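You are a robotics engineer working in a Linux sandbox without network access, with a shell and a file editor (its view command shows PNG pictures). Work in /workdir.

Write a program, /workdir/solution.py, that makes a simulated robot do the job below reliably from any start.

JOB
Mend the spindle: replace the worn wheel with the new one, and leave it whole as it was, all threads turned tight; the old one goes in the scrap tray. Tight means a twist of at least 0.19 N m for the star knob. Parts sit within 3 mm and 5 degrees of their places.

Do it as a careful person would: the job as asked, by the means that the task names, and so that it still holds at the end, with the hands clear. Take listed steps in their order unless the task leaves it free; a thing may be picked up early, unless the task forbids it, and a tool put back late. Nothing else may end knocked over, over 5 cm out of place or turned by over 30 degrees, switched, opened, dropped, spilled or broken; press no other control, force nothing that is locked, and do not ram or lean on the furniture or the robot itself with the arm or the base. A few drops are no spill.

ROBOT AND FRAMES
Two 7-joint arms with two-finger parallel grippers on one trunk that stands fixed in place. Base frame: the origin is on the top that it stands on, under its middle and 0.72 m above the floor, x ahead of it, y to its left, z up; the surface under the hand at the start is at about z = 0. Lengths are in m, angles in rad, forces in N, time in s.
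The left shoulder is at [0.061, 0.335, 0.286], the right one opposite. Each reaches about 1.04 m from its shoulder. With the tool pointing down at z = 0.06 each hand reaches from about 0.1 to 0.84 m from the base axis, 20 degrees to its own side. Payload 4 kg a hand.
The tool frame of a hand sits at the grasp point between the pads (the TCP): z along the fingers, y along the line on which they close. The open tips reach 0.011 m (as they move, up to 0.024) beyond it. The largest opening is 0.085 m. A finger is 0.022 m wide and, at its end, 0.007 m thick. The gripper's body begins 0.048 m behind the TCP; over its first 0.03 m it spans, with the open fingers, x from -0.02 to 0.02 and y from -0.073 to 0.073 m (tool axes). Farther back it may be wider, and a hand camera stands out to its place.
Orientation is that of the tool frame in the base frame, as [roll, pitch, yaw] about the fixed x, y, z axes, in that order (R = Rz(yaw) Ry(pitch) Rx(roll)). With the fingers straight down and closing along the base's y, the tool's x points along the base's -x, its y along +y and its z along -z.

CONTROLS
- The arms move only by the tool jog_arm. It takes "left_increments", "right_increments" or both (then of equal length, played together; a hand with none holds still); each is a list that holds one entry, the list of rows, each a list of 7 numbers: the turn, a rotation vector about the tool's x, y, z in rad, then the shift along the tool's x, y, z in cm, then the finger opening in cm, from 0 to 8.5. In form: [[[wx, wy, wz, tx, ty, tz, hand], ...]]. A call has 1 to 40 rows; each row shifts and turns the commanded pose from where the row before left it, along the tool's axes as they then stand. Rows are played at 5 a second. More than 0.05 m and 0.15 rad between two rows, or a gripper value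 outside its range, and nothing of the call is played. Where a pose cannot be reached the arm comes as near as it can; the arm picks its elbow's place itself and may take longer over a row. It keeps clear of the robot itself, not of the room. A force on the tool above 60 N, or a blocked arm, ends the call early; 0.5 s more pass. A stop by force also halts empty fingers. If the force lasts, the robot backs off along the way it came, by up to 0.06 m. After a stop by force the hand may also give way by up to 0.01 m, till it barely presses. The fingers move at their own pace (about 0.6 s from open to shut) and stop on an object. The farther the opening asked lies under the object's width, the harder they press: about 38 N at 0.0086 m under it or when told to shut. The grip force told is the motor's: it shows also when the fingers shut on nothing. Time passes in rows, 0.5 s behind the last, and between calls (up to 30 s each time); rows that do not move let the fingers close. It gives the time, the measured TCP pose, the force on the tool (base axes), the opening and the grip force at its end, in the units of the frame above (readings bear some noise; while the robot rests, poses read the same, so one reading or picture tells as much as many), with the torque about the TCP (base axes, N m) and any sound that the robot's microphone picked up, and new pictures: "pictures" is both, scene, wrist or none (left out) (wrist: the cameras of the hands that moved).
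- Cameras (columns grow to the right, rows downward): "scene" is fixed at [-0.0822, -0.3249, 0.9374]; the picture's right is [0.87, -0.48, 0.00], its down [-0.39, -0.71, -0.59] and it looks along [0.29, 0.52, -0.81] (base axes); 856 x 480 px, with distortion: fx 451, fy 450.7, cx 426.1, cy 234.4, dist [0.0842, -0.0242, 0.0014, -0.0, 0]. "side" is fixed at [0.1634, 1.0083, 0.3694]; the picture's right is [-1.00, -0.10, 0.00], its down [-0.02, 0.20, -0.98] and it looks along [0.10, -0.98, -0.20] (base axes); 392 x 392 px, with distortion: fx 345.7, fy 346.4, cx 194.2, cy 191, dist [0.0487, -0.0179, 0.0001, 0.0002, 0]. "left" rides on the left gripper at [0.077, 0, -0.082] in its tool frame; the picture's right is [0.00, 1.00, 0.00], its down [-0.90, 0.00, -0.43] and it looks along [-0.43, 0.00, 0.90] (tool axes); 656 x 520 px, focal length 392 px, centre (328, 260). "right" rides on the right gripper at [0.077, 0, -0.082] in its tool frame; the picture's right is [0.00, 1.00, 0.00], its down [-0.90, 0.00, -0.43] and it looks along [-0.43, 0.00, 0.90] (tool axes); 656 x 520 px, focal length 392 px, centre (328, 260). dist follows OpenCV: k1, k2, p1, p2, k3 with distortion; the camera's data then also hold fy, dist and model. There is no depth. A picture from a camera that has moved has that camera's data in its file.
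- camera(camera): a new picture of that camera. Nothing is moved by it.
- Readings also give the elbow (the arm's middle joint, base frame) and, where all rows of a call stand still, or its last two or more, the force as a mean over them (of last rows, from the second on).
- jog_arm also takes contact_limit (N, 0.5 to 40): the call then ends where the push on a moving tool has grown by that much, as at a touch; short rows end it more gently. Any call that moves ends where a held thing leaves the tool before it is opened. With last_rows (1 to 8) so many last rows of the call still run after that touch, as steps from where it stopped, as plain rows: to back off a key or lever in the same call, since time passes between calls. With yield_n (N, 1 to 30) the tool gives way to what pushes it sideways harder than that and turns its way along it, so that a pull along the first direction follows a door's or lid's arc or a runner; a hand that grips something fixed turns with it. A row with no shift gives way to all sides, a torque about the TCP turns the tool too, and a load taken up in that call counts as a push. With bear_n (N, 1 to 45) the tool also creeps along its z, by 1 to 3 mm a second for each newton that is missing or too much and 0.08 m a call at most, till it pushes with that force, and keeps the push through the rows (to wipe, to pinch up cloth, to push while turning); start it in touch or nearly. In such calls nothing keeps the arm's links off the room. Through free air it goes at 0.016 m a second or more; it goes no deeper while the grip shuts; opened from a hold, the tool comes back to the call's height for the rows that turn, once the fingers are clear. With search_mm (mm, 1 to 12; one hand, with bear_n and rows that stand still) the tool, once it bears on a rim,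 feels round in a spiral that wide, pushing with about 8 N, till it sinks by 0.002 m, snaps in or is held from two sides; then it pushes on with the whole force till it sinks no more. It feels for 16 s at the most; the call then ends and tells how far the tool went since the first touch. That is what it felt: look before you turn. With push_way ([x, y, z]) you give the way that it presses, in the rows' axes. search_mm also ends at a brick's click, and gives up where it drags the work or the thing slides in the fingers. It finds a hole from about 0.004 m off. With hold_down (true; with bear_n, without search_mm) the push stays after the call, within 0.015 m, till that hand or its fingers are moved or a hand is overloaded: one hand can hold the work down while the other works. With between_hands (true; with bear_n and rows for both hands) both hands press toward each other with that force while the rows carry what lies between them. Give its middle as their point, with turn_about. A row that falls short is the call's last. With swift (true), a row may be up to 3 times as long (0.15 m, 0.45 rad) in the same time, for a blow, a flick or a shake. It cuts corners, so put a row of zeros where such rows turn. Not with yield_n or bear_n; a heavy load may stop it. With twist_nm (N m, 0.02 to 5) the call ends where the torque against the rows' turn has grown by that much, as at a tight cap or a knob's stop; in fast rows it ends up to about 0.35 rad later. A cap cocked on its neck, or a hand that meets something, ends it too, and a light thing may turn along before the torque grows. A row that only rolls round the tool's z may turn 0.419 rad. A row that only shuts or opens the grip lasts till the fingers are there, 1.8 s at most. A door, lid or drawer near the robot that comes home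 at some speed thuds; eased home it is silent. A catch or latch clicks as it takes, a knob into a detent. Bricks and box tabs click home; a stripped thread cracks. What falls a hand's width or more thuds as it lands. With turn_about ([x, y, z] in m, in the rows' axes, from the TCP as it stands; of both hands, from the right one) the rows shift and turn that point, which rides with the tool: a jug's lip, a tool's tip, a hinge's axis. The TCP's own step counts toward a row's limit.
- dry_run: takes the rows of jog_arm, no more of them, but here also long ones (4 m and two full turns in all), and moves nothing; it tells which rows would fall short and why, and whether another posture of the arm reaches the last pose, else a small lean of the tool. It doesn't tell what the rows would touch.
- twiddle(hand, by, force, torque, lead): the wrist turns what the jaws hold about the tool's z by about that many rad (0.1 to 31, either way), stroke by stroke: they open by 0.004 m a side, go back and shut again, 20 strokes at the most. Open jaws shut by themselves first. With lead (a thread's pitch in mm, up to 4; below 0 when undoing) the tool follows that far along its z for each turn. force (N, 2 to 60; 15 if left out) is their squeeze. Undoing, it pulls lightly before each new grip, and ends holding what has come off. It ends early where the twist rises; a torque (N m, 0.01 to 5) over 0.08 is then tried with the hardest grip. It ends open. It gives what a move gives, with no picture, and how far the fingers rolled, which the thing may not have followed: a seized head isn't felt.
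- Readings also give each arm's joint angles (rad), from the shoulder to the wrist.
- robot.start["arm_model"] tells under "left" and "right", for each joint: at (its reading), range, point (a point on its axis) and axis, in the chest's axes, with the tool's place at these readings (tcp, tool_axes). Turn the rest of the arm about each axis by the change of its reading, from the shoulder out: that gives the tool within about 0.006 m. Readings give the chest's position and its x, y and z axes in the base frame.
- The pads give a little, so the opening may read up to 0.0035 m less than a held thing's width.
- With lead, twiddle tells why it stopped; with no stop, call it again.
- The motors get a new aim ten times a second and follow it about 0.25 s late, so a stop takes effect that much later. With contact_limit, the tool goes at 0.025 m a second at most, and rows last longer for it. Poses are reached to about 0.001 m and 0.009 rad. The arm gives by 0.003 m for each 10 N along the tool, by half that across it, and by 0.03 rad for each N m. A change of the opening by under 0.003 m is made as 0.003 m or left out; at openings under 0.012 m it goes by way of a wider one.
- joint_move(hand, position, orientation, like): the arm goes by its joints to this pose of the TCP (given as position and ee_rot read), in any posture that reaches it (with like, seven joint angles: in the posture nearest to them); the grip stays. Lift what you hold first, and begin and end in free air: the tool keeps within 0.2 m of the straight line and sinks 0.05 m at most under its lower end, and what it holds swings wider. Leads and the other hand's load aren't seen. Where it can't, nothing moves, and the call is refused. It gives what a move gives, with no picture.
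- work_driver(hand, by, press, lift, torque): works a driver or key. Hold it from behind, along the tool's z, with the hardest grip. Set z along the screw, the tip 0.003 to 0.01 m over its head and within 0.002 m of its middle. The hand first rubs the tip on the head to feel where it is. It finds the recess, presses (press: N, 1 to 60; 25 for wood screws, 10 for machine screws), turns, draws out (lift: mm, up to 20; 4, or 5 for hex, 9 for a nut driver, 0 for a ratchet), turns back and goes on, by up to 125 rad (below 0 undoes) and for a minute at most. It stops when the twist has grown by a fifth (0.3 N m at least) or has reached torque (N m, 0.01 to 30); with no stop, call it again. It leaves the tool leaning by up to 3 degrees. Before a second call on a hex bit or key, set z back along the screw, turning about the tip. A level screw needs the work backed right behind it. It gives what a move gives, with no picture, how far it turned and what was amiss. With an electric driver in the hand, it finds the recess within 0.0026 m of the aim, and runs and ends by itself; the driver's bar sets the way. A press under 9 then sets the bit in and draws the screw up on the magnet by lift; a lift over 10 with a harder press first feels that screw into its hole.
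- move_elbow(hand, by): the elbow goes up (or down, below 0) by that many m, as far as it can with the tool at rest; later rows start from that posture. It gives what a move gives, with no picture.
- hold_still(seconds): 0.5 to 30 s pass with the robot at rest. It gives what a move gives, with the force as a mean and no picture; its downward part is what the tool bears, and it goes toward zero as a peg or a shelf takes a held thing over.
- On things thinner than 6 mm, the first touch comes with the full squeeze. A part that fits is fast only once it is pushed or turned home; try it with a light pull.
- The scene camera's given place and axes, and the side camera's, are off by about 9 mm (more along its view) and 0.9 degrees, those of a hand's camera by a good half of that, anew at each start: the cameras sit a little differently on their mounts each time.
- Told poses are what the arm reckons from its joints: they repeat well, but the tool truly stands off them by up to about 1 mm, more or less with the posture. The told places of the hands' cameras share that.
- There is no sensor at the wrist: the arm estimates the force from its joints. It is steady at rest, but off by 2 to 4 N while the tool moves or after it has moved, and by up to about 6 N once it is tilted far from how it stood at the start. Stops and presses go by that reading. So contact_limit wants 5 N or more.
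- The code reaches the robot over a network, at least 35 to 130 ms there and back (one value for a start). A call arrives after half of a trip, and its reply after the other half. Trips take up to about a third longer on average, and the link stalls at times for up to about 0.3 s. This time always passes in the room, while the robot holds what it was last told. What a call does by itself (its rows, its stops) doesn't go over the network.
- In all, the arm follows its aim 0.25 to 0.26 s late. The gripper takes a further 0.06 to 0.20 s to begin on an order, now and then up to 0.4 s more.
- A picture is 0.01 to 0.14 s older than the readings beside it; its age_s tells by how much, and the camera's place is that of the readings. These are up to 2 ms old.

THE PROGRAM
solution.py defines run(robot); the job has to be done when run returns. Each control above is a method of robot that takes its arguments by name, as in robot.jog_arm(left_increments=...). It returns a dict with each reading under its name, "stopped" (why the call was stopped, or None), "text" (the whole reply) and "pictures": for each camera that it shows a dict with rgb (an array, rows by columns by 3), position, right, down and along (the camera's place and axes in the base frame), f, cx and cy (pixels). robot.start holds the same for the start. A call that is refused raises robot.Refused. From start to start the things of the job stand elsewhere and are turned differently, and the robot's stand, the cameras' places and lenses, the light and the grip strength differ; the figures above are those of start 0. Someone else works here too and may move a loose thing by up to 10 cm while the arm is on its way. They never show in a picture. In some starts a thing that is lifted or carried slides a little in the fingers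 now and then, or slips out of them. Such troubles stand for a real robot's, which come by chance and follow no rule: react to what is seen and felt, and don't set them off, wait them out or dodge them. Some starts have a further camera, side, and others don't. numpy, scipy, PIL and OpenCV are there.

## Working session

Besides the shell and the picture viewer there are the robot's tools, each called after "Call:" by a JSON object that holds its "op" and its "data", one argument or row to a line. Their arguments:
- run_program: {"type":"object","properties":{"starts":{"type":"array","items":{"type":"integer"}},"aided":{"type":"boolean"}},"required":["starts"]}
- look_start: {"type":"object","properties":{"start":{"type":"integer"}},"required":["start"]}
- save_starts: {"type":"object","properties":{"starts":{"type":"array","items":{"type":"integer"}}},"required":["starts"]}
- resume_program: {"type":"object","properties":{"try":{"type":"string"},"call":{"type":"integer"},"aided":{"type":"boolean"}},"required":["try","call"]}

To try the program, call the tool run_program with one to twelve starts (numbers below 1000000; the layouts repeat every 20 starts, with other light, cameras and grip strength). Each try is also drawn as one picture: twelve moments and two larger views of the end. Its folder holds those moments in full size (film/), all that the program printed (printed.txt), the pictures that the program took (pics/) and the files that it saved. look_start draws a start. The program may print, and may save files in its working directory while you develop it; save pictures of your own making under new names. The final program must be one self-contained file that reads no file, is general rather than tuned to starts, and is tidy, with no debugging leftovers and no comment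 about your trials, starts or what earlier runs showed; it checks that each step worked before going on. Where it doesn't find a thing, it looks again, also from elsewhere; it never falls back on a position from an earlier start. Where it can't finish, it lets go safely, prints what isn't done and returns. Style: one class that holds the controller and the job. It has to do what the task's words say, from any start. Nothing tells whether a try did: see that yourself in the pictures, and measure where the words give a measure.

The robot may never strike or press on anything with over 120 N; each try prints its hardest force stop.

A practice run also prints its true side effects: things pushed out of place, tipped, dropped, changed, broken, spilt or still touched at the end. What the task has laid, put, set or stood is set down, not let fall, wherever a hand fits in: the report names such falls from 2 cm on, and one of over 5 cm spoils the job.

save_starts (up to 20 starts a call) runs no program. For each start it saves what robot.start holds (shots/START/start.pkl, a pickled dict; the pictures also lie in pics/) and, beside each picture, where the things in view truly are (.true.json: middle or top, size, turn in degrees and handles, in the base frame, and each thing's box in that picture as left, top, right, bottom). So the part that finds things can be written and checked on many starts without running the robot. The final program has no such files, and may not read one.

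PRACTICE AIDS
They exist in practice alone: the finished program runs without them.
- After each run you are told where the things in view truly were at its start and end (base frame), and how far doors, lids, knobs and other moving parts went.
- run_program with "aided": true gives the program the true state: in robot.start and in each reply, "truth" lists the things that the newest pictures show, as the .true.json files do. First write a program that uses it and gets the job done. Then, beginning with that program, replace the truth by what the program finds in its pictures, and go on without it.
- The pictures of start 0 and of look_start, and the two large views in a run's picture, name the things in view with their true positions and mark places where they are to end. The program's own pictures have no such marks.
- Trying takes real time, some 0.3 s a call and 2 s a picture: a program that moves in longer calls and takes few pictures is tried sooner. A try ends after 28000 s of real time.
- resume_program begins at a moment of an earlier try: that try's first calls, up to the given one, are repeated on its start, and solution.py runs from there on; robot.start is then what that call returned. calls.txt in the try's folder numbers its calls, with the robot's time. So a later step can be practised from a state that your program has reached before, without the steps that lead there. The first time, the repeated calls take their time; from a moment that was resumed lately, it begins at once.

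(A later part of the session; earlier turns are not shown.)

```bash
cd /workdir; sed -n 900,1381p dev/main.py
```

```text
        offsets = np.array([(-0.06, 0, 0.14), (-0.02, 0.09, 0.16), (-0.02, -0.09, 0.16)])
        for hand in sorted(HANDS, key=awkwardness):
            self.use(hand)
            self.opening[hand], views, rays = WIDE_OPEN, [], []
            for offset, tilt in product(offsets, (0.0, 0.3, 0.6)):
                for option in self.stances_at(point, offset, tilt):
                    ray = self.attitude(option.stance) @ (CAMERA - offset)
                    ray /= np.linalg.norm(ray)
                    if all(ray @ other < 0.8 for other in rays) and self.can_go(option.stance):
                        self.travel(option.stance)
                        views.append(self.look())
                        rays.append(ray)
                    if len(views) == 3:
                        return views
            if len(views) > 1:
                return views
        return []

    def examine(self, part, point):
        """Puts a part on the map if it lies near a point, in any pose; returns whether it does."""
        views = self.views_round(point)
        if not views:
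            return False
        middle, axis, score = self.match(views, part, point)
        if np.any(abs(middle - point) > [0.034, 0.034, 0.022]):  # a better match may lie beyond
            middle, axis, score = self.match(views, part, middle)
        if score < part.credible:
            return False
        base = middle - axis * part.height / 2
        floor = self.ground(base[None, :2])[0]
        level = self.measure(views[0], part, base[:2],
                             floor if abs(base[2] - floor) < 0.003 else base[2], 0.003)
        if axis[2] < 0.99 or level is None:
            self.put_on_map(part, base, axis)
        elif np.linalg.norm(level[:2] - self.spindle) < 0.003:
            self.place[part.name] = 'spindle'
        else:
            self.put_on_map(part, level)
        return True

    def leads(self, part, lost):
        """Points where a part may be: on the shaft, and where views from high up show its colour,
        above all on the open table and near where it was lost."""
        for z in np.arange(SHAFT_TOP - 0.002, part.seat + 0.01, -0.04):
            yield np.r_[self.spindle, z]
        like, ruled_out = np.zeros_like(self.top), self.inland < 0.025
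        for count, view in enumerate(self.lookouts()):
            self.tray = self.find_tray(view) or self.tray
            plan = self.plan(view, part.height / 2)
            like |= plan == part.colour
            ruled_out |= plan == TABLE
            ground = self.ground(GRID.reshape(-1, 2), 0.008).reshape(plan.shape)
            cost = np.linalg.norm(GRID - lost[:2], axis=-1) + 0.3 * (ground > 0)
            cost[(self.inset(like & ~ruled_out) < 0.006) | (ground > TRAY_RIM)] = np.inf
            for _ in range(3 if count else 0):
                best = np.unravel_index(cost.argmin(), cost.shape)
                if np.isfinite(cost[best]):
                    yield np.r_[GRID[best], 0.026]
                    cost[self.around(GRID[best], 0.045)] = np.inf
                    ruled_out |= self.around(GRID[best], 0.04)

    def search(self, part):
        """Looks for a part that isn't where it was expected, and puts it on the map."""
        last = self.loose.pop(part.name, None)
        points = chain([np.r_[last.middle[:2], 0.026]] if last else [],
                       self.leads(part, self.tool()[0]))
        self.set_jaws(WIDE_OPEN)
        self.go_home()
        if not any(self.examine(part, point) for point in points):
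            raise LookupError(f'the {part.name} is nowhere to be seen')

    # ---------------------------------------------------------------- taking parts

    def grips(self, part):
        """The ways in which the hand in use could take a loose part. One that has tumbled is best
        taken at a tilt from which the hand can swing it upright."""
        pose = self.loose[part.name]
        standing = pose.axis[2] > 0.6
        heading = np.arctan2(pose.axis[1], pose.axis[0])
        if standing:
            width, waist, depth = part.width, part.grip - 0.016, 0.016
        else:
            width, waist, depth = 2 * part.radius, part.waist, 0.004
        yaws = heading + np.arange(0, 2 * np.pi, np.pi / 10)
        yaws = yaws[abs(np.sin(yaws - heading)) * np.linalg.norm(pose.axis[:2]) < 0.35]
        ways = [(tilt, yaws if pose.tumbled else None, width)
                for tilt in (0.0, 0.3, -0.3, 0.6, -0.6, *(() if standing else TILT_RANGE))]
        if abs(pose.axis[2]) < 0.3:
            ways.append((0.0, [heading - np.pi / 2, heading + np.pi / 2], part.height))
        for tilt, yaws, span in ways:
            self.opening[self.hand] = span + PLAY
            for grip in self.stances_at(pose.base + waist * pose.axis, np.array([0, 0, depth]),
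                                        tilt, yaws, part.name):
                x, y, z = self.attitude(grip.stance).T @ pose.axis
                swing, askew = (np.arctan2(x, -z), abs(y)) if span == width else (0.0, 1.0)
                if part.reversible and not standing:
                    swing = (swing + 1.4) % np.pi - 1.4
                grip.hand, grip.width, grip.swing = self.hand, span, np.clip(swing, *TILT_RANGE)
                lean = abs(swing - grip.swing)
                if lean > TOPPLE:  # it would fall back, so it is only taken to a roomier place
                    grip.swing, lean = tilt, 2.2
                grip.cost += (6 * lean + 10 * askew + 3 * bool(tilt) * standing
                              + abs(tilt) * (10 if self.place[part.name] == 'tray' else 1)
                              + 2.8 * (self.hand != self.main) + 5 * (grip.lift > part.height / 5)
                              + 4 * sum(np.allclose(grip.stance, stance, atol=0.2)
                                        for stance in self.failed))
                yield grip

    def plan_grip(self, part, barred):
        """Picks the best grip that an arm can get to, and makes that hand the one in use."""
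        active, grips = self.hand, []
        for self.hand in HANDS:
            opening = self.opening[self.hand]
            grips += [grip for grip in self.grips(part)
                      if (grip.hand, grip.stance[4]) not in barred]
            self.opening[self.hand] = opening
        self.hand = active
        trials = [(grip.cost + 5 * (not slack), slack, grip)
                  for grip in grips for slack in (0.012, 0.0)]
        for _, slack, grip in sorted(trials, key=lambda trial: trial[0]):
            self.use(grip.hand)
            self.opening[self.hand] = grip.width + PLAY
            if self.can_go(grip.stance, slack):
                return grip
        raise RuntimeError(f'no hand can get at the {part.name}')

    def approach_loose(self, part, barred):
        """Brings the open fingers just over a loose part, following it if it has been moved."""
        for _ in range(4):
            grip, pose = self.plan_grip(part, barred), self.loose[part.name]
            above = grip.stance[2] + part.height + 0.002
            if pose.tumbled:
                self.travel(self.drawn_back(grip.stance, grip.stance[2] + 2 * part.radius))
                return grip
            for move, z, within in [(self.travel, HOVER, 0.02), (self.shift, above, 0.008)]:
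                move(self.drawn_back(grip.stance, z))
                view, (*xy, base) = self.look(), self.loose[part.name].base
                found = self.measure(view, part, xy, base, within)
                if found is None:
                    raise RuntimeError(f'the {part.name} is not where it was')
                grip.stance[:2] += found[:2] - xy
                self.put_on_map(part, found)
                if np.linalg.norm(found[:2] - xy) > within:
                    break
            else:
                self.shift(self.drawn_back(grip.stance, above))
                return grip
        raise RuntimeError(f'the {part.name} does not stay put')

    def grip(self, part, stance, width):
        """Lowers the open fingers round a part and shuts them on it."""
        self.failed.append(stance)
        if self.feel_to(stance) > stance[2] + 0.003:
            raise RuntimeError(f'the fingers met something beside the {part.name}')
        self.settle(stance)
        self.set_jaws(width - SQUEEZE)
        if not self.jaws_span(width):
            raise RuntimeError(f'the fingers missed the {part.name}')
        self.failed.clear()

    def take_loose(self, part, barred):
        grip = self.approach_loose(part, barred)
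        self.grip(part, grip.stance, grip.width)
        pose, (position, axes) = self.loose.pop(part.name), self.tool()
        middle, axis = axes.T @ (pose.middle - position), axes.T @ pose.axis
        if grip.width != part.height:  # the jaws square it up
            axis = axis * [1, 0, 1] / np.hypot(axis[0], axis[2])
        if part.reversible and self.attitude([0, 0, 0, 0, grip.swing])[2] @ axis < 0:
            axis = -axis
        self.held = Record(part=part, width=grip.width, offset=middle - axis * part.height / 2,
                           axis=axis, tilt=grip.swing, tumbled=pose.tumbled)
        self.place[part.name] = 'hand'
        if not self.held.tumbled:
            self.note_grip()
        self.rise(LOW, 0.015)

    def take_mounted(self, part):
        height = self.inspect_spindle(part)
        if height is None:
            raise RuntimeError(f'the {part.name} is not on the spindle')
        self.opening[self.hand] = part.width + PLAY
        stance = self.at_spindle(part.seat + part.grip + (height if height > 0.003 else 0))
        self.shift(self.drawn_back(stance, stance[2] + 0.028))
        self.grip(part, stance, part.width)
        if part is KNOB:
            self.unscrew()
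        self.held = Record(part=part, width=part.width, offset=part.grip * UP, axis=-UP, tilt=0.0,
                           tumbled=False)
        self.place[part.name] = 'hand'
        self.lift_off_shaft()

    def lift_off_shaft(self):
        self.shift(self.stance(z=SHAFT_TOP + self.clearance() + self.held.part.grip), 0.012)

    def twiddle(self, turn, torque):
        """One go of turning the knob on its thread; returns why it ended early, or ''."""
        self.reading = self.robot.twiddle(hand=self.hand, by=turn, force=20, torque=torque,
                                          lead=float(np.copysign(PITCH_MM, turn)))
        return self.reading['stopped'] or ''

    def follow_knob(self):
        """Sets the open fingers level with the knob; returns how far it is above its seat."""
        self.opening[self.hand] = KNOB.width + PLAY
        height = self.height_on_spindle(KNOB)
        if height is None:
            raise RuntimeError('the star knob is not on the spindle')
        self.settle(np.array([*self.spindle, KNOB.seat + KNOB.grip + height, self.stance()[3], 0]))
        return height

    def lifts_off(self):
        """Tries the gripped knob with a light, steady pull."""
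        start = self.tool()[0][2]
        self.jog([self.row(advance=-0.001)] * 4 + [self.row()] * 2)
        if self.tool()[0][2] > start + 0.0025 and self.jaws_span(KNOB.width):
            return True
        self.jog([self.row(advance=0.002)] * 2)
        return False

    def unscrew(self):
        """Turns the gripped knob off its thread, and ends holding it."""
        height = self.tool()[0][2] - KNOB.seat - KNOB.grip
        for _ in range(16):
            left = (THREAD_DEPTH - height) * 1000 / PITCH_MM * 2 * np.pi
            if left < 2.5:
                self.set_jaws(KNOB.width - SQUEEZE)
                if self.lifts_off():
                    return
            if 'come off' in self.twiddle(-float(np.clip(left, 1.0, 2 * np.pi)), 0.6):
                self.opening[self.hand] = KNOB.width - SQUEEZE
                return
            height = self.follow_knob()
        raise RuntimeError('the star knob does not come off')

    # ---------------------------------------------------------------- putting parts

    def over_shaft(self, base):
        """The stance that holds the part upright on the spindle's axis, its underside at base."""
        stance = self.at_spindle(base)
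        stance[:3] -= self.attitude(stance) @ self.held.offset
        return stance

    def free_spots(self):
        """Bare places near the spindle and within reach, each with a cost."""
        room = self.inset(self.table)
        for pose in self.loose.values():
            room = np.minimum(room, np.linalg.norm(GRID - pose.middle[:2], axis=-1) - 0.03)
        from_tray = np.linalg.norm(GRID - self.tray.centre, axis=-1)
        room = np.minimum(room, from_tray - 0.07)
        cost = np.linalg.norm(GRID - self.spindle, axis=-1) + 6 * np.maximum(0.06 - room, 0)
        for foot in self.feet:
            cost += 6 * np.maximum(0.19 - np.linalg.norm(GRID - foot, axis=-1), 0)
        cost += 1.5 * np.maximum(0.23 - from_tray, 0) + 2 * np.maximum(0.16 - self.inland, 0)
        for hand in {self.hand, self.main} if self.held.part is not WORN else HANDS:
            far = np.linalg.norm(GRID - self.shoulder[hand][:2], axis=-1)
            cost += 6 * np.maximum(abs(far - 0.45) - 0.16, 0)
        cost[room < 0.04] = np.inf
        for _ in range(30):
            best = np.unravel_index(cost.argmin(), cost.shape)
            if np.isfinite(cost[best]):
                yield GRID[best], 10 * cost[best]
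            cost[self.around(GRID[best], 0.05)] = np.inf

    def bring_over(self, spots, tilt):
        """Carries the held part over the best of some places. Returns the stance that will set it
        down there, or None if the hand can get to none."""
        held, options = self.held, []
        rise = (self.attitude([0, 0, 0, 0, tilt]) @ held.axis)[2]
        offset = held.offset + held.axis * held.part.height / 2
        for xy, cost in spots:
            middle = np.r_[xy, self.ground(xy[None])[0] + self.sag(held.part, rise) + 0.003]
            options += [(cost + option.cost, xy, option.stance)
                        for option in self.stances_at(middle, offset, tilt)[:6]]
        for _, xy, stance in sorted(options, key=lambda option: option[0]):
            if self.can_go(stance, 0.005):
                self.table[self.around(xy, 0.02)] = False
                self.travel(self.drawn_back(stance, LOW))
                return stance
        return None

    def set_down(self, stance):
        """Lowers the held part till it touches and lets go; False if something is in the way."""
        held = self.held
        slide = None if held.tumbled else self.note_slide()
        highest = stance[2] + 0.008 + (held.part.slide if slide is None else slide)
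        if self.feel_to(stance - [0, 0, 0.012, 0, 0]) > highest:
            self.rise(LOW, 0.015)
            return False
        self.check_hold()
        self.put_on_map(held.part, np.r_[self.held_base()[:2], 0.0]
                        + UP * self.ground(self.held_base()[None, :2]))
        if held.tumbled:
            self.place[held.part.name] = None
        self.let_go()
        return True

    def let_go(self):
        """Opens the fingers a little and draws them clear."""
        held, self.held = self.held, None
        self.set_jaws(held.width + (PLAY if held.tumbled else 0.012))
        self.rise()

    def put_on_table(self):
        """Sets the held part on a spot not used before, as nearly upright as the arm can."""
        for share in (1.0, 1.0, 0.8, 0.5):
            stance = self.bring_over(self.free_spots(), share * self.held.tilt)
            if stance is not None and self.set_down(stance):
                return
        raise RuntimeError(f'there is no place to set the {self.held.part.name} down')

    def tray_in_place(self):
        """Whether what shows of the tray past the held part agrees with the map."""
        plan = self.plan(self.look(), TRAY_RIM)
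        seen = (plan != UNSEEN) & self.around(self.tray.centre, 0.11)
        wrong = self.within(self.tray, GRID[seen]) != (plan[seen] == YELLOW)
        return wrong.sum() < 0.1 * seen.sum()

    def put_in_tray(self):
        """Returns False if the part must be gripped anew for that."""
        stance = self.bring_over([(self.tray.centre, 0)], self.held.tilt)
        if stance is not None and not self.tray_in_place():
            self.locate_tray()
            stance = self.bring_over([(self.tray.centre, 0)], self.held.tilt)
        return stance is not None and self.set_down(stance)

    def put_on_spindle(self):
        """Slips the held part on the shaft; returns False if it must be gripped anew for that."""
        part = self.held.part
        if self.hand != self.main or abs(self.held.tilt) > 0.02:
            return False
        self.travel(self.over_shaft(SHAFT_TOP + self.clearance()))
        self.note_slide()
        self.settle(self.over_shaft(SHAFT_TOP + 0.005))
        if not self.slip_on(part.seat + (THREAD_DEPTH if part is KNOB else 0)):
            self.lift_off_shaft()
            return False
        self.place[part.name] = 'spindle'
        if part is KNOB:
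            self.held = None
            self.screw_down()
            self.rise()
        else:
            self.let_go()
        return True

    def slip_on(self, rest):
        """Lowers the held part to its rest on the shaft, feeling about where it catches."""
        for _ in range(3):
            self.feel_to(self.stance() + [0, 0, rest - 0.004 - self.held_base()[2], 0, 0])
            self.check_hold()
            if self.held_base()[2] < rest + 0.0025:
                return True
            self.jog([self.row()] * 5, bear_n=TOUCH_N, search_mm=3)
            self.note_slide()
            if self.held_base()[2] < rest + 0.0025:
                return True
        return False

    def screw_down(self):
        """Runs the knob down its thread and turns it tight."""
        for _ in range(10):
            stop = self.twiddle(2 * np.pi, 0.3)
            if self.follow_knob() < 0.0012 and stop and self.tighten():
                return
        raise RuntimeError('the star knob does not come tight')

    def tighten(self):
        """Turns the knob on by small steps; returns whether the wrist felt it firm on its seat."""
        stance = self.stance()
        stance[3] = self.at_spindle(HOVER)[3] + 0.6
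        self.shift(stance + [0, 0, 0, 0.05, 0])
        self.settle(stance)
        idle = self.reading[self.hand + '_torque'][2]
        self.set_jaws(KNOB.width - SQUEEZE)
        twist = 0.0
        for _ in range(30):
            self.jog([self.row(roll=0.04)])
            twist = self.reading[self.hand + '_torque'][2] - idle
            if twist > TIGHT_NM:
                break
        self.set_jaws(KNOB.width + PLAY)
        return twist > TIGHT_NM

    # ---------------------------------------------------------------- the job

    def is_at(self, part, goal):
        """Whether a part has arrived, as a fresh picture shows it."""
        if self.place[part.name] != goal:
            return False
        if goal == 'spindle':
            height = self.inspect_spindle(part)
            if height is None:
                raise RuntimeError(f'the {part.name} is not on the spindle')
            return abs(height) < 0.003
        *xy, base = self.loose[part.name].base
        found = self.measure(self.look(), part, xy, base, 0.015)
        if found is None:
            raise RuntimeError(f'the {part.name} is not where it was put')
        if goal == 'tray':
            self.locate_tray()
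        self.put_on_map(part, found)
        return self.place[part.name] == goal

    def may_stay(self, part, attempt):
        """Whether a part found where it was to go can be left as it lies: on the table if it is
        out of the way, in the tray only if the fingers have failed to set it there properly."""
        if self.place[part.name] == 'table':
            return np.linalg.norm(self.loose[part.name].middle[:2] - self.spindle) > 0.08
        return self.place[part.name] == 'tray' and attempt > ATTEMPTS / 2

    def back_off(self):
        """After a mishap: keeps what is still held, else opens the fingers, and rises."""
        if self.held and not self.jaws_span(self.held.width):
            self.place[self.held.part.name] = None
            self.held = None
        if not self.held:
            wider = self.reading[self.hand + '_grip_width'] + 0.012
            self.set_jaws(max(wider, self.opening[self.hand]))
        with suppress(RuntimeError):
            self.rise(step=0.015)

    def carry(self, part, goal):
        """Gets a part to the 'table', 'tray' or 'spindle', by way of the table if need be."""
        barred = set()
        for attempt in range(ATTEMPTS):
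            try:
                if self.place[part.name] is None:
                    self.search(part)
                    if self.place[part.name] == goal and self.may_stay(part, attempt):
                        return
                if self.place[part.name] == 'spindle':
                    self.take_mounted(part)
                elif not self.held:
                    self.take_loose(part, barred)
                if self.held.tumbled or goal == 'table':
                    self.put_on_table()
                elif not (self.put_on_spindle() if goal == 'spindle' else self.put_in_tray()):
                    if goal == 'tray':
                        barred.add((self.hand, round(self.held.tilt, 1)))
                    self.put_on_table()
                if self.is_at(part, goal):
                    return
            except RuntimeError as trouble:
                print(f'{part.name}: {trouble}')
                self.back_off()
                if not self.held:
                    self.place[part.name] = None
        raise RuntimeError(f'the {part.name} could not be got to the {goal}')

    def stand_clear(self):
        """Sets down what is still held and parks the hand."""
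        with suppress(RuntimeError, self.robot.Refused):
            self.back_off()
            if self.held:
                self.put_on_table()
            self.travel(self.home())

    def mend(self):
        steps = [(KNOB, 'table'), (FLANGE, 'table'), (WORN, 'tray'),
                 (NEW, 'spindle'), (FLANGE, 'spindle'), (KNOB, 'spindle')]
        try:
            for picture in self.robot.start['pictures'].values():
                self.note_table(self.view_of(picture))
            for self.hand in HANDS:
                self.go_home()
            self.survey()
            self.choose_main_hand()
            with suppress(RuntimeError):
                self.calibrate(next(hand for hand in HANDS if hand != self.main))
            self.calibrate(self.main)
            self.survey()
            while steps:
                self.carry(*steps[0])
                steps.pop(0)
            print('The spindle is mended and the worn wheel is in the scrap tray.')
        except (RuntimeError, LookupError, self.robot.Refused) as trouble:
            print(f'Stopped: {trouble}. Not done:',
                  ', '.join(f'{part.name} to the {goal}' for part, goal in steps))
        self.stand_clear()


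def run(robot):
    SpindleMender(robot).mend()
```

```bash
cd /workdir; ls; ls runs/032_start119 | head; grep -n "left the tool\|left the fingers" runs/032_start119/log.txt | cut -c1-200; wc -l runs/032_start119/log.txt; cat dev/tail.py
```

```text
ana.py
dev
ev.sh
ev2.sh
lst.py
m_scene0.png
m_scene1.png
m_scene2.png
m_side.png
mont.py
pics
pk.py
runs
shots
slides.py
slips.py
solution.py
start0
v.png
v2.png
view.py
calls.txt
ex_1.pkl
ex_10.pkl
ex_11.pkl
ex_12.pkl
ex_13.pkl
ex_14.pkl
ex_15.pkl
ex_2.pkl
ex_3.pkl
216:  #252 t=467 jog_ l p=[0.0623 0.2129 0.0728] w=0.0425 F=[-0.6, 2.0, -0.7] Tz=-0.05 q=[ 1.2  0.7 -0.5  2.4  0.3  0.8 -0.4] er=0.49 inhand=[23.4  0.1 50.4] tilt=0 ['stopped in row 4 (left hand): the
217:PRINT new wheel: the new wheel has left the fingers
1139:  #403 t=629 jog_ l p=[0.0621 0.2127 0.0756] w=0.0425 F=[-0.8, 1.5, -0.4] Tz=-0.03 q=[ 0.9  0.8 -1.   2.3  0.6  1.  -0.8] er=0.41 inhand=[24.2 -2.  53.3] tilt=0 ['stopped in row 4 (left hand): th
1140:PRINT new wheel: the new wheel has left the fingers
2060:  #552 t=792 jog_ l p=[0.0641 0.2139 0.0738] w=0.0425 F=[-1.9, 2.5, -1.2] Tz=-0.16 q=[ 0.8  0.9 -1.   2.3  0.6  1.  -0.9] er=0.38 inhand=[24.   2.7 51.2] tilt=0 ['stopped in row 4 (left hand): th
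2061:PRINT new wheel: the new wheel has left the fingers
3164 runs/032_start119/log.txt


# ======================= dev harness =======================
import builtins, time, traceback, pickle
np.set_printoptions(precision=4, suppress=True, linewidth=200)
LOG = open('log.txt', 'w')
def log(*a): builtins.print(*a, file=LOG, flush=True)
def print(*a, **k):
    builtins.print(*a, **k); log('PRINT', *a)
class Spy:
    def __init__(s, robot):
        s._r = robot; s.start = robot.start; s.Refused = robot.Refused; s.n = 0; s.truth = {}; s.t = 0; s.m = None
        s._note(robot.start)
    def _note(s, r):
        s.t = r.get('time_s', s.t)
        for x in r.get('truth') or []:
            if 'centre' in x:
                new = (np.array(x['centre']), x['tilt'], x['yaw']); old = s.truth.get(x['name'])
                held = s.m and s.m.held and s.m.held.part.name == x['name']
                if old and not held and (np.linalg.norm(old[0] - new[0]) > 0.004 or abs(old[1] - new[1]) > 4):
                    log('   !!MOVED', x['name'], old, '->', new)
                s.truth[x['name']] = new
    def __getattr__(s, name):
        f = getattr(s._r, name)
        def call(**k):
            s.n += 1
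            try: r = f(**k)
            except s.Refused as e:
                log(f'  #{s.n} {name} REFUSED', str(e)[:200]); raise
            s._note(r)
            if name == 'dry_run':
                if 'every row' not in r['text']: log(f'  #{s.n} dry:', r['text'][11:130].replace('\n', ' '))
            elif name != 'camera':
                h = k.get('hand') or ('left' if 'left_increments' in k else 'right')
                extra = [x for x in r['text'].split('\n') if not x.startswith(('left_', 'right_', 'time_s', 'chest')) and 'joints allow' not in x]
                ih = ''
                if s.m.held and s.m.held.part.name in s.truth:
                    c, tl, _ = s.truth[s.m.held.part.name]
                    R = Rotation.from_euler('xyz', r[h + '_ee_rot']).as_matrix()
                    ih = f" inhand={(R.T @ (c - r[h + '_position']) * 1000).round(1)} tilt={tl}"
                log(f"  #{s.n} t={s.t:.0f} {name[:4]} {h[0]} p={np.array(r[h + '_position'])} w={r[h + '_grip_width']} F={r[h + '_contact_force']} Tz={r[h + '_torque'][2]} q={np.round(r[h + '_joint angles'], 1)} er={s.m.elbow_room(np.array(r[h + '_elbow'])):.2f}{ih}", extra or '')
            return r
        return call
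def brief(v):
    if isinstance(v, Record):
        if hasattr(v, 'colour') and hasattr(v, 'name'): return v.name
        if hasattr(v, 'shade'): return 'view'
        if hasattr(v, 'share'): return f'fit {v.values} share {v.share:.2f}'
        return str({k: brief(x) for k, x in vars(v).items()})
    if callable(v) or hasattr(v, '__next__') or (isinstance(v, np.ndarray) and v.size > 12): return '.'
    return str(v)
def traced(name):
    f = getattr(SpindleMender, name)
    def g(self, *a, **k):
        if name in ENTER: log(f'>{name}', *map(brief, a))
        out = f(self, *a, **k)
        if name not in ENTER or out is not None: log(f'<{name}', *([brief(x) for x in a if brief(x) not in ('.', 'view')][:1]), '=', brief(out))
        if name == 'match':
            tr = self.robot.truth.get(a[1].name); self.nm = getattr(self, 'nm', 0) + 1
            log('MATCH', a[1].name, len(a[0]), 'score %.2f' % out[2], 'tilt %.0f' % np.degrees(np.arccos(out[1][2])), 'true', tr and (tr[1], tr[0], ((out[0] - tr[0]) * 1000).round()))
            pickle.dump(dict(part=a[1].name, views=[Record(**{**vars(v), 'shade': (v.shade ** 2).astype(np.uint8), 'colour': v.colour.astype(np.uint8)}) for v in a[0]], point=a[2], truth=dict(self.robot.truth), out=out, loose=self.loose, spindle=self.spindle, plate=self.plate, tray=self.tray), open(f'ex_{self.nm}.pkl', 'wb'))
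        if name == 'calibrate': log('CAL', self.hand, self.mount[self.hand], 'spindle', self.spindle, 'true', self.robot.truth.get('star knob'))
        if name == 'survey': log('SURVEY', self.spindle, brief(self.tray), brief(self.plate), {k: v.base for k, v in self.loose.items()}, brief(self.leaflet), '\n  TRUE', self.robot.truth)
        if name in ('note_slide', 'note_grip'):
            h = self.held; p, R = self.tool(); tr = self.robot.truth.get(h.part.name)
            log('HELD', h.part.name, (h.offset * 1000).round(1), round(h.tilt, 3), 'true', tr and ((R.T @ (tr[0] - [0, 0, h.part.height / 2] - p) * 1000).round(1), tr[1]))
        return out
    setattr(SpindleMender, name, g)
ENTER = ['go_home', 'survey', 'calibrate', 'carry', 'take_loose', 'take_mounted', 'put_on_table', 'set_down', 'put_on_spindle', 'put_in_tray', 'note_grip', 'search', 'examine', 'tighten', 'back_off']
for _n in ENTER + ['measure', 'note_slide', 'tray_in_place', 'height_on_spindle', 'plan_grip', 'is_at', 'match']: traced(_n)
def run(robot):
    spy = Spy(robot); m = SpindleMender(spy); spy.m = m
    try:
        m.mend()
    except Exception:
        log(traceback.format_exc()); builtins.print('CRASH', traceback.format_exc()[-400:])
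    log('END t', spy.t, 'calls', spy.n, spy.truth)
```

```bash
cd /workdir; sed -n 200,224p runs/032_start119/log.txt | cut -c1-330; echo ...; sed -n 1132,1142p runs/032_start119/log.txt | cut -c1-330; echo ...; grep -n "^G\|plan_grip" runs/032_start119/log.txt | tail -1 | cut -c1-200; awk 'NR>2900' runs/032_start119/log.txt | grep -n -A14 "<plan_grip new" | cut -c1-260 | head -30
```

```text
  #236 t=451 jog_ l p=[0.256  0.1853 0.2624] w=0.0763 F=[2.4, 0.3, 0.4] Tz=0.06 q=[ 0.4  0.2 -0.3  1.9  0.   1.4 -0. ] er=0.28 
  #237 t=452 jog_ l p=[0.2104 0.1541 0.2341] w=0.0763 F=[-0.5, 1.5, 0.5] Tz=0.0 q=[ 0.6  0.3 -0.4  1.9  0.1  1.4 -0.1] er=0.31 
  #238 t=454 jog_ l p=[0.1348 0.13   0.192 ] w=0.0763 F=[-0.1, 1.2, 1.1] Tz=0.07 q=[ 0.8  0.4 -0.5  2.   0.1  1.3 -0.2] er=0.36 
  #239 t=455 jog_ l p=[0.0604 0.1334 0.1494] w=0.0763 F=[-1.1, 2.2, 0.8] Tz=0.01 q=[ 1.1  0.6 -0.6  2.   0.2  1.3 -0.3] er=0.45 
<measure new wheel = [ 0.0624  0.2205 -0.    ]
  #241 t=457 jog_ l p=[0.0627 0.1846 0.0655] w=0.0763 F=[-0.3, 1.3, 0.9] Tz=0.18 q=[ 1.2  0.7 -0.5  2.3  0.3  0.9 -0.4] er=0.50 
<measure new wheel = [0.0624 0.2215 0.    ]
  #243 t=458 jog_ l p=[0.062  0.1864 0.0657] w=0.0763 F=[0.0, 1.1, 0.8] Tz=0.16 q=[ 1.2  0.7 -0.5  2.3  0.3  0.9 -0.4] er=0.50 
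  #244 t=460 jog_ l p=[0.0624 0.212  0.0273] w=0.0763 F=[-1.6, 1.9, 0.1] Tz=-0.11 q=[ 1.2  0.8 -0.4  2.4  0.4  0.7 -0.5] er=0.49 
  #245 t=461 jog_ l p=[0.0624 0.2118 0.0275] w=0.0763 F=[-1.5, 2.0, 0.0] Tz=-0.1 q=[ 1.2  0.8 -0.4  2.4  0.4  0.7 -0.5] er=0.49 
  #246 t=462 jog_ l p=[0.0623 0.212  0.0275] w=0.0763 F=[-1.4, 1.8, 0.2] Tz=-0.12 q=[ 1.2  0.8 -0.4  2.4  0.4  0.7 -0.5] er=0.49 
  #247 t=463 jog_ l p=[0.0623 0.2136 0.0264] w=0.0763 F=[-1.0, 0.9, 0.2] Tz=-0.01 q=[ 1.2  0.8 -0.4  2.4  0.4  0.7 -0.5] er=0.49 
  #248 t=464 jog_ l p=[0.0625 0.2118 0.0276] w=0.0763 F=[-1.1, 2.6, -0.1] Tz=-0.15 q=[ 1.2  0.8 -0.4  2.4  0.4  0.7 -0.5] er=0.49 
  #249 t=465 jog_ l p=[0.0624 0.2117 0.0276] w=0.0527 F=[-1.7, 2.3, 0.5] Tz=-0.2 q=[ 1.2  0.8 -0.4  2.4  0.4  0.7 -0.5] er=0.49 
>note_grip
HELD new wheel [ 7.6  0.3 28.2] -0.6 true (array([ 7.1,  0.4, 28.6]), 0)
  #252 t=467 jog_ l p=[0.0623 0.2129 0.0728] w=0.0425 F=[-0.6, 2.0, -0.7] Tz=-0.05 q=[ 1.2  0.7 -0.5  2.4  0.3  0.8 -0.4] er=0.49 inhand=[23.4  0.1 50.4] tilt=0 ['stopped in row 4 (left hand): the held thing left the tool; the commanded pose is now the measured one']
PRINT new wheel: the new wheel has left the fingers
>back_off
  #253 t=469 jog_ l p=[0.0623 0.2127 0.0728] w=0.0544 F=[-0.5, 1.7, -0.9] Tz=-0.03 q=[ 1.2  0.7 -0.5  2.4  0.3  0.8 -0.4] er=0.49 
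  #255 t=472 jog_ l p=[0.0628 0.2136 0.1501] w=0.0544 F=[-0.5, 1.9, 0.0] Tz=-0.12 q=[ 1.1  0.4 -0.6  2.3  0.2  1.1 -0.3] er=0.40 
>search new wheel
  #256 t=474 jog_ l p=[0.0629 0.2135 0.1501] w=0.0851 F=[-0.6, 1.9, 0.0] Tz=-0.13 q=[ 1.1  0.4 -0.6  2.3  0.2  1.1 -0.3] er=0.40 
>go_home
  #257 t=475 jog_ l p=[0.0614 0.2134 0.2925] w=0.0851 F=[-0.6, 0.5, -0.6] Tz=0.11 q=[ 0.8 -0.3 -0.5  2.1 -0.1  1.5  0.3] er=0.16 
...
  #396 t=623 jog_ l p=[0.0615 0.213  0.0275] w=0.0763 F=[0.5, 0.9, 0.9] Tz=0.22 q=[ 1.   1.  -0.8  2.4  0.7  0.9 -0.9] er=0.38 
  #397 t=624 jog_ l p=[0.0615 0.213  0.0275] w=0.0763 F=[0.7, 1.1, 1.0] Tz=0.23 q=[ 1.   1.  -0.8  2.4  0.7  0.9 -0.9] er=0.38 
  #398 t=624 jog_ l p=[0.0619 0.2138 0.0262] w=0.0763 F=[0.3, 1.0, 0.5] Tz=0.22 q=[ 1.   1.  -0.8  2.4  0.7  0.9 -0.9] er=0.38 
  #399 t=625 jog_ l p=[0.0628 0.2133 0.0276] w=0.0763 F=[0.2, 1.5, 0.4] Tz=0.26 q=[ 1.   1.  -0.8  2.4  0.7  0.9 -0.9] er=0.38 
  #400 t=627 jog_ l p=[0.0626 0.2134 0.0274] w=0.0524 F=[0.5, 0.4, 0.1] Tz=0.24 q=[ 1.   1.  -0.8  2.4  0.7  0.9 -0.9] er=0.38 
>note_grip
HELD new wheel [ 7.9  0.2 27.8] -0.6 true (array([ 8.4, -0.4, 27.5]), 0)
  #403 t=629 jog_ l p=[0.0621 0.2127 0.0756] w=0.0425 F=[-0.8, 1.5, -0.4] Tz=-0.03 q=[ 0.9  0.8 -1.   2.3  0.6  1.  -0.8] er=0.41 inhand=[24.2 -2.  53.3] tilt=0 ['stopped in row 4 (left hand): the held thing left the tool; the commanded pose is now the measured one']
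PRINT new wheel: the new wheel has left the fingers
>back_off
  #404 t=631 jog_ l p=[0.0622 0.2128 0.0755] w=0.0544 F=[-0.3, 1.6, -0.1] Tz=0.02 q=[ 0.9  0.8 -1.   2.3  0.6  1.  -0.8] er=0.41 
...
3080:<plan_grip star knob = {'stance': '[ 0.3052 -0.0302  0.034  -0.9828  0.    ]', 'cost': '1.5920408388915593e-15', 'lift': '0.0', 'hand': 'left', 'width': '0.04', 'swing': '-6.162975822039155e-33'}
74:<plan_grip new wheel = {'stance': '[ 0.0626  0.2147  0.0272 -1.5623 -0.6   ]', 'cost': '4.032010182681148', 'lift': '0.0', 'hand': 'left', 'width': '0.054', 'swing': '-0.5999999999999999'}
75-  #695 t=953 jog_ l p=[0.3398 0.4125 0.3717] w=0.0763 F=[-1.2, 1.6, 0.2] Tz=-0.17 q=[-0.5  0.  -0.2  1.6  0.   1.6  0. ] er=0.25 
76-  #696 t=954 jog_ l p=[0.3393 0.3468 0.344 ] w=0.0763 F=[-0.6, 1.8, 0.7] Tz=-0.03 q=[-0.4  0.  -0.4  1.7  0.   1.5  0. ] er=0.24 
77-  #697 t=955 jog_ l p=[0.3245 0.2851 0.3167] w=0.0763 F=[0.0, 1.0, 0.6] Tz=0.02 q=[-0.3  0.1 -0.5  1.8  0.   1.5 -0. ] er=0.24 
78-  #698 t=956 jog_ l p=[0.2967 0.231  0.2886] w=0.0763 F=[0.4, 0.6, 0.8] Tz=-0.13 q=[-0.1  0.1 -0.6  1.8  0.1  1.5 -0.1] er=0.24 
79-  #699 t=958 jog_ l p=[0.2578 0.1876 0.2609] w=0.0763 F=[-1.5, 1.7, 0.5] Tz=-0.14 q=[ 0.   0.2 -0.7  1.9  0.1  1.4 -0.2] er=0.25 
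80-  #700 t=958 jog_ l p=[0.2127 0.154  0.2336] w=0.0763 F=[1.5, 0.9, 0.6] Tz=0.3 q=[ 0.2  0.3 -0.8  1.9  0.2  1.4 -0.2] er=0.28 
81-  #701 t=960 jog_ l p=[0.1624 0.1344 0.2055] w=0.0763 F=[-0.4, 2.2, -0.7] Tz=0.13 q=[ 0.5  0.4 -0.8  2.   0.2  1.4 -0.3] er=0.32 
82-  #702 t=961 jog_ l p=[0.0868 0.1279 0.1643] w=0.0763 F=[-0.1, 0.3, 0.7] Tz=0.13 q=[ 0.8  0.6 -0.9  2.   0.3  1.3 -0.5] er=0.42 
83-  #703 t=962 jog_ l p=[0.0633 0.1316 0.1498] w=0.0763 F=[-0.2, -0.2, 1.1] Tz=-0.09 q=[ 0.9  0.7 -0.9  2.   0.3  1.3 -0.5] er=0.46 
84-<measure new wheel = [ 0.0613  0.2222 -0.    ]
85-  #705 t=963 jog_ l p=[0.0612 0.1865 0.0648] w=0.0763 F=[-1.3, 1.1, 0.5] Tz=0.11 q=[ 1.   0.8 -0.8  2.3  0.5  1.  -0.6] er=0.45 
86-<measure new wheel = [ 0.0611  0.2228 -0.    ]
87-  #707 t=964 jog_ l p=[0.0613 0.1876 0.0652] w=0.0763 F=[-1.3, 0.7, -0.6] Tz=-0.02 q=[ 1.   0.8 -0.8  2.3  0.5  0.9 -0.6] er=0.45 
88-  #708 t=967 jog_ l p=[0.0615 0.2137 0.0277] w=0.0763 F=[-0.7, 1.7, 0.1] Tz=-0.08 q=[ 1.1  0.9 -0.7  2.4  0.6  0.8 -0.8] er=0.43 
--
113:<plan_grip new wheel = {'stance': '[ 0.2223  0.0947  0.03   -1.2818  0.    ]', 'cost': '0.5606861309888016', 'lift': '0.0', 'hand': 'left', 'width': '0.054', 'swing': '0.0'}
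114-  #730 t=994 jog_ l p=[0.225  0.0926 0.1504] w=0.0769 F=[-0.7, 1.7, -0.2] Tz=0.07 q=[ 0.4  0.5 -0.8  2.   0.4  1.  -0.2] er=0.31 
115-  #731 t=995 jog_ l p=[0.2223 0.0946 0.1492] w=0.0769 F=[-0.2, 0.8, 0.4] Tz=-0.22 q=[ 0.2  0.3 -0.9  2.2  0.4  0.8 -0.1] er=0.28 
116-<measure new wheel = [ 0.2229  0.0947 -0.    ]
117-  #733 t=997 jog_ l p=[0.2221 0.0948 0.0684] w=0.0769 F=[-0.3, 0.5, 1.4] Tz=-0.04 q=[ 0.5  0.5 -0.6  2.3  0.7  0.5 -0.4] er=0.34 
118-<measure new wheel = [ 0.2229  0.0947 -0.    ]
119-  #735 t=998 jog_ l p=[0.2237 0.0953 0.0686] w=0.0769 F=[-0.7, 1.2, 1.2] Tz=0.1 q=[ 0.5  0.5 -0.6  2.3  0.7  0.5 -0.4] er=0.34 
120-  #736 t=1000 jog_ l p=[0.2228 0.094  0.0295] w=0.0769 F=[-0.3, 0.5, 0.5] Tz=-0.02 q=[ 0.6  0.6 -0.4  2.4  0.8  0.3 -0.5] er=0.39 
121-  #737 t=1001 jog_ l p=[0.2231 0.0939 0.0299] w=0.0769 F=[-0.3, 0.4, 0.4] Tz=-0.02 q=[ 0.6  0.6 -0.4  2.4  0.8  0.3 -0.5] er=0.39 
122-  #738 t=1002 jog_ l p=[0.2231 0.0939 0.0299] w=0.0769 F=[-0.2, 0.5, 0.7] Tz=-0.02 q=[ 0.6  0.6 -0.4  2.4  0.8  0.3 -0.5] er=0.39 
123-  #739 t=1002 jog_ l p=[0.2224 0.0946 0.0297] w=0.0769 F=[-0.2, 0.5, 0.4] Tz=-0.05 q=[ 0.6  0.6 -0.4  2.4  0.8  0.3 -0.5] er=0.39 
124-  #740 t=1003 jog_ l p=[0.223  0.0953 0.0299] w=0.0769 F=[0.0, 0.8, -0.3] Tz=-0.04 q=[ 0.6  0.6 -0.4  2.4  0.8  0.3 -0.5] er=0.39 
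125-  #741 t=1005 jog_ l p=[0.2231 0.0955 0.0313] w=0.054 F=[0.0, 1.6, 0.2] Tz=0.0 q=[ 0.6  0.6 -0.4  2.4  0.8  0.3 -0.5] er=0.39 
126->note_grip
```

```bash
cd /workdir; for d in runs/03[12]_start* runs/02[2-7]_start*; do n=$(grep -c "left the tool" $d/log.txt 2>/dev/null); if [ "$n" != "0" ] && [ -n "$n" ]; then echo "$d $n"; grep -B3 "left the tool" $d/log.txt | grep "left the tool\|HELD" | sed -e 's/F=.*er=/er=/' | cut -c1-170; fi; done
```

```text
runs/031_start100 4
  #208 t=450 jog_ r p=[0.1934 0.07   0.137 ] w=0.0177 er=0.40 inhand=[-0.4 -0.5 66. ] tilt=0 ['stopped in row 4 (right hand): the held thing left the tool; the commanded 
PRINT clamping flange: the right hand stopped on its way: stopped in row 4 (right hand): the held thing left the tool; the commanded pose is now the measured one
HELD star knob [-0.4 -0.2 33.7] 0.0 true (array([-1.2, -0.3, 33.8]), 0)
  #466 t=805 jog_ r p=[0.2212 0.0791 0.1391] w=0.0283 er=0.41 inhand=[ 11.5 152.4 126.3] tilt=180 ['stopped in row 10 (right hand): the held thing left the tool; the comm
PRINT star knob: the right hand stopped on its way: stopped in row 10 (right hand): the held thing left the tool; the commanded pose is now the measured one
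runs/031_start101 3
HELD clamping flange [-0.   0.3 29.7] -0.0 true (array([ 0.3,  0.5, 29.1]), 0)
  #308 t=525 jog_ l p=[ 0.1701 -0.1253  0.0979] w=0.0185 er=0.31 inhand=[-8.4  5.  84.9] tilt=19 ['stopped in row 5 (left hand): the held thing left the tool; the command
PRINT clamping flange: the left hand stopped on its way: stopped in row 5 (left hand): the held thing left the tool; the commanded pose is now the measured one
HELD clamping flange [ 0.1  0.2 28.8] 0.0 true (array([-0.5,  0.3, 28.3]), 0)
  #459 t=696 jog_ l p=[ 0.1013 -0.1517  0.0807] w=0.0185 er=0.35 inhand=[-1.1  0.9 73.7] tilt=0 ['stopped in row 4 (left hand): the held thing left the tool; the commande
runs/031_start103 2
  #154 t=352 jog_ l p=[ 0.2432 -0.03    0.141 ] w=0.0276 er=0.42 inhand=[ 0.  -0.1 40. ] tilt=0 ['stopped in row 2 (left hand): the held thing left the tool; the commande
PRINT star knob: the left hand stopped on its way: stopped in row 2 (left hand): the held thing left the tool; the commanded pose is now the measured one
runs/031_start109 5
HELD new wheel [-0.4  0.3 34. ] -0.0 true (array([ 0.1, -0.1, 33.9]), 0)
  #255 t=496 jog_ l p=[0.2382 0.0085 0.1536] w=0.0432 er=0.36 inhand=[ 2.9 12.6 51.1] tilt=45 ['stopped in row 10 (left hand): the held thing left the tool; the commanded
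PRINT new wheel: the left hand stopped on its way: stopped in row 10 (left hand): the held thing left the tool; the commanded pose is now the measured one
  #288 t=543 jog_ l p=[ 0.2164 -0.0053  0.0816] w=0.0423 er=0.39 inhand=[ 5.9  0.6 43.6] tilt=25 ['stopped in row 1 (left hand): the held thing left the tool; the command
HELD clamping flange [-0.3  0.5 29.3] 0.0 true (array([ 0.5, -0.1, 28.8]), 0)
  #520 t=877 jog_ l p=[0.3486 0.1203 0.0806] w=0.0184 er=0.36 inhand=[ -2.6 -30.9  73.7] tilt=0 ['stopped in row 7 (left hand): the held thing left the tool; the commande
PRINT clamping flange: the left hand stopped on its way: stopped in row 7 (left hand): the held thing left the tool; the commanded pose is now the measured one
runs/032_start113 3
HELD clamping flange [-0.2 -0.5 29.5] -0.0 true (array([ 0.1, -0.1, 29. ]), 0)
  #303 t=542 jog_ l p=[ 0.3527 -0.0579  0.0773] w=0.0176 er=0.32 inhand=[ 0.5  2.6 70.3] tilt=0 ['stopped in row 4 (left hand): the held thing left the tool; the commande
HELD star knob [-0.1 -0.3 33.8] 0.0 true (array([ 1. , -0.1, 33.9]), 1)
  #413 t=674 jog_ l p=[0.2786 0.0471 0.0816] w=0.0284 er=0.26 inhand=[-46.1 -17.9  60.7] tilt=90 ['stopped in row 4 (left hand): the held thing left the tool; the command
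PRINT star knob: the left hand stopped on its way: stopped in row 4 (left hand): the held thing left the tool; the commanded pose is now the measured one
runs/032_start115 5
HELD star knob [-0.  -0.  34.8] 0.0 true (array([ 0.5,  0.2, 34.5]), 1)
  #157 t=371 jog_ l p=[ 0.3545 -0.0306  0.058 ] w=0.0276 er=0.45 inhand=[-0.8 -0.  45. ] tilt=0 ['stopped in row 5 (left hand): the held thing left the tool; the commande
  #223 t=480 jog_ l p=[ 0.2439 -0.0303  0.1343] w=0.0185 er=0.41 inhand=[-0.8  0.7 63.3] tilt=0 ['stopped in row 4 (left hand): the held thing left the tool; the commande
PRINT clamping flange: the left hand stopped on its way: stopped in row 4 (left hand): the held thing left the tool; the commanded pose is now the measured one
  #338 t=630 jog_ l p=[0.3399 0.0474 0.0808] w=0.0178 er=0.42 inhand=[-0.2 -3.6 73.8] tilt=0 ['stopped in row 1 (left hand): the held thing left the tool; the commanded p
PRINT clamping flange: the left hand stopped on its way: stopped in row 1 (left hand): the held thing left the tool; the commanded pose is now the measured one
runs/032_start119 3
HELD new wheel [ 7.6  0.3 28.2] -0.6 true (array([ 7.1,  0.4, 28.6]), 0)
  #252 t=467 jog_ l p=[0.0623 0.2129 0.0728] w=0.0425 er=0.49 inhand=[23.4  0.1 50.4] tilt=0 ['stopped in row 4 (left hand): the held thing left the tool; the commanded p
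HELD new wheel [ 7.9  0.2 27.8] -0.6 true (array([ 8.4, -0.4, 27.5]), 0)
  #403 t=629 jog_ l p=[0.0621 0.2127 0.0756] w=0.0425 er=0.41 inhand=[24.2 -2.  53.3] tilt=0 ['stopped in row 4 (left hand): the held thing left the tool; the commanded p
HELD new wheel [ 8.1 -0.1 28.5] -0.6 true (array([ 8.7, -0.3, 28.1]), 0)
  #552 t=792 jog_ l p=[0.0641 0.2139 0.0738] w=0.0425 er=0.38 inhand=[24.   2.7 51.2] tilt=0 ['stopped in row 4 (left hand): the held thing left the tool; the commanded p
runs/022_start51 2
  #173 t=390 jog_ l p=[0.2332 0.1292 0.0904] w=0.0281 F=[-1.0, -1.9, -1.8] Tz=-0.01 q=[ 1.7  0.7  0.3  2.1  0.4  1.  -2.6] inhand=[-73.2 -78.2  26.3] tilt=60 ['stopped in
  #273 t=508 jog_ l p=[ 0.3475 -0.0385  0.0813] w=0.0424 F=[-0.9, -0.8, -2.2] Tz=-0.15 q=[ 0.6  0.6 -0.3  1.9  0.2  0.5  0.4] inhand=[-28.2  -6.8  59.4] tilt=0 ['stopped 
runs/026_start57 3
HELD star knob [-0.4  0.5 33.9] 0.0 true (array([ 0.1, -0.1, 34.1]), 1)
  #560 t=858 jog_ r p=[0.3598 0.0025 0.0782] w=0.0277 er=0.45 inhand=[-1.3 -1.9 65.2] tilt=0 ['stopped in row 4 (right hand): the held thing left the tool; the commanded 
PRINT star knob: the right hand stopped on its way: stopped in row 4 (right hand): the held thing left the tool; the commanded pose is now the measured one
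HELD clamping flange [ 0.6 -0.3 27.6] 0 true (array([ 1.4, -0.3, 28.1]), 0)
  #656 t=993 jog_ l p=[0.3552 0.0956 0.0789] w=0.0183 er=0.34 inhand=[-1.7 -5.1 71.9] tilt=0 ['stopped in row 4 (left hand): the held thing left the tool; the commanded p
```

```bash
cd /workdir; awk 'NR>2985 && NR<3015' runs/032_start119/log.txt | sed -e 's/q=.*er=/er=/' | cut -c1-200
```

```text
<measure new wheel = [ 0.0611  0.2228 -0.    ]
  #707 t=964 jog_ l p=[0.0613 0.1876 0.0652] w=0.0763 F=[-1.3, 0.7, -0.6] Tz=-0.02 er=0.45 
  #708 t=967 jog_ l p=[0.0615 0.2137 0.0277] w=0.0763 F=[-0.7, 1.7, 0.1] Tz=-0.08 er=0.43 
  #709 t=968 jog_ l p=[0.0616 0.2136 0.028 ] w=0.0763 F=[-0.7, 1.8, 0.1] Tz=-0.09 er=0.43 
  #710 t=969 jog_ l p=[0.0609 0.214  0.0272] w=0.0763 F=[-0.4, 2.0, 0.0] Tz=-0.07 er=0.43 
  #711 t=970 jog_ l p=[0.0617 0.2134 0.0276] w=0.0763 F=[-0.2, 1.9, 0.6] Tz=-0.08 er=0.43 
  #712 t=970 jog_ l p=[0.0608 0.214  0.0272] w=0.0763 F=[-0.2, 1.1, 0.6] Tz=-0.08 er=0.43 
  #713 t=972 jog_ l p=[0.0608 0.2139 0.0272] w=0.0524 F=[0.0, 0.8, 0.8] Tz=-0.1 er=0.43 
>note_grip
HELD new wheel [ 7.4  0.4 27.8] -0.6 true (array([ 8. , -0.2, 27.5]), 0)
  #716 t=975 jog_ l p=[0.0609 0.2141 0.08  ] w=0.0524 F=[-1.4, 3.4, -2.6] Tz=-0.08 er=0.46 inhand=[-2.2 -0.2 12.5] tilt=0 
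>put_on_spindle
<put_on_spindle = False
>put_on_table
  #719 t=978 jog_ l p=[0.1045 0.1504 0.0789] w=0.0524 F=[-1.0, 2.4, -0.2] Tz=0.15 er=0.42 inhand=[-2.3  0.4 12.4] tilt=0 
  #720 t=979 jog_ l p=[0.1429 0.119  0.1028] w=0.0524 F=[-1.1, 1.8, -2.7] Tz=0.05 er=0.41 inhand=[-2.1 -0.1 12.1] tilt=0 
  #721 t=981 jog_ l p=[0.2097 0.0913 0.0997] w=0.0524 F=[-1.4, 2.0, -0.7] Tz=0.41 er=0.38 inhand=[-2.5 -0.  12.3] tilt=0 
  #722 t=982 jog_ l p=[0.2281 0.0862 0.0794] w=0.0524 F=[-1.2, 2.5, -0.7] Tz=0.05 er=0.36 inhand=[-1.7  0.5 12.5] tilt=0 
>set_down [ 0.2283  0.0872  0.0303 -0.9806 -0.6   ]
<note_slide = 0.00014276589899373665
HELD new wheel [ 7.5  0.4 28. ] -0.6 true (array([ 8.5,  0.5, 27.4]), 0)
  #724 t=985 jog_ l p=[0.228  0.0869 0.0272] w=0.0524 F=[-0.9, 0.3, 2.3] Tz=0.09 er=0.32 inhand=[-2.   0.2 12.5] tilt=0 ["stopped in row 13 (left hand): the force on the tool changed by as much as was
  #725 t=986 jog_ l p=[0.2286 0.0878 0.0273] w=0.0668 F=[-1.0, 0.8, 1.2] Tz=0.06 er=0.32 
  #727 t=992 jog_ l p=[0.2285 0.0879 0.1503] w=0.0668 F=[-0.9, 2.1, -1.1] Tz=0.1 er=0.39 
<set_down [ 0.2283  0.0872  0.0303 -0.9806 -0.6   ] = True
<is_at new wheel = False
>take_loose new wheel set()
<plan_grip new wheel = {'stance': '[ 0.2223  0.0947  0.03   -1.2818  0.    ]', 'cost': '0.5606861309888016', 'lift': '0.0', 'hand': 'left', 'width': '0.054', 'swing': '0.0'}
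  #730 t=994 jog_ l p=[0.225  0.0926 0.1504] w=0.0769 F=[-0.7, 1.7, -0.2] Tz=0.07 er=0.31 
```

```bash
cd /workdir; cp dev/main.py solution.py; python3 -c "import ast;ast.parse(open('solution.py').read())"; grep -n "truth\|open(\|pickle\|import " solution.py
```

```text
6:from contextlib import suppress
7:from itertools import chain, product
8:from types import SimpleNamespace as Record
10:import cv2
11:import numpy as np
12:from scipy.optimize import least_squares
13:from scipy.spatial.transform import Rotation
```

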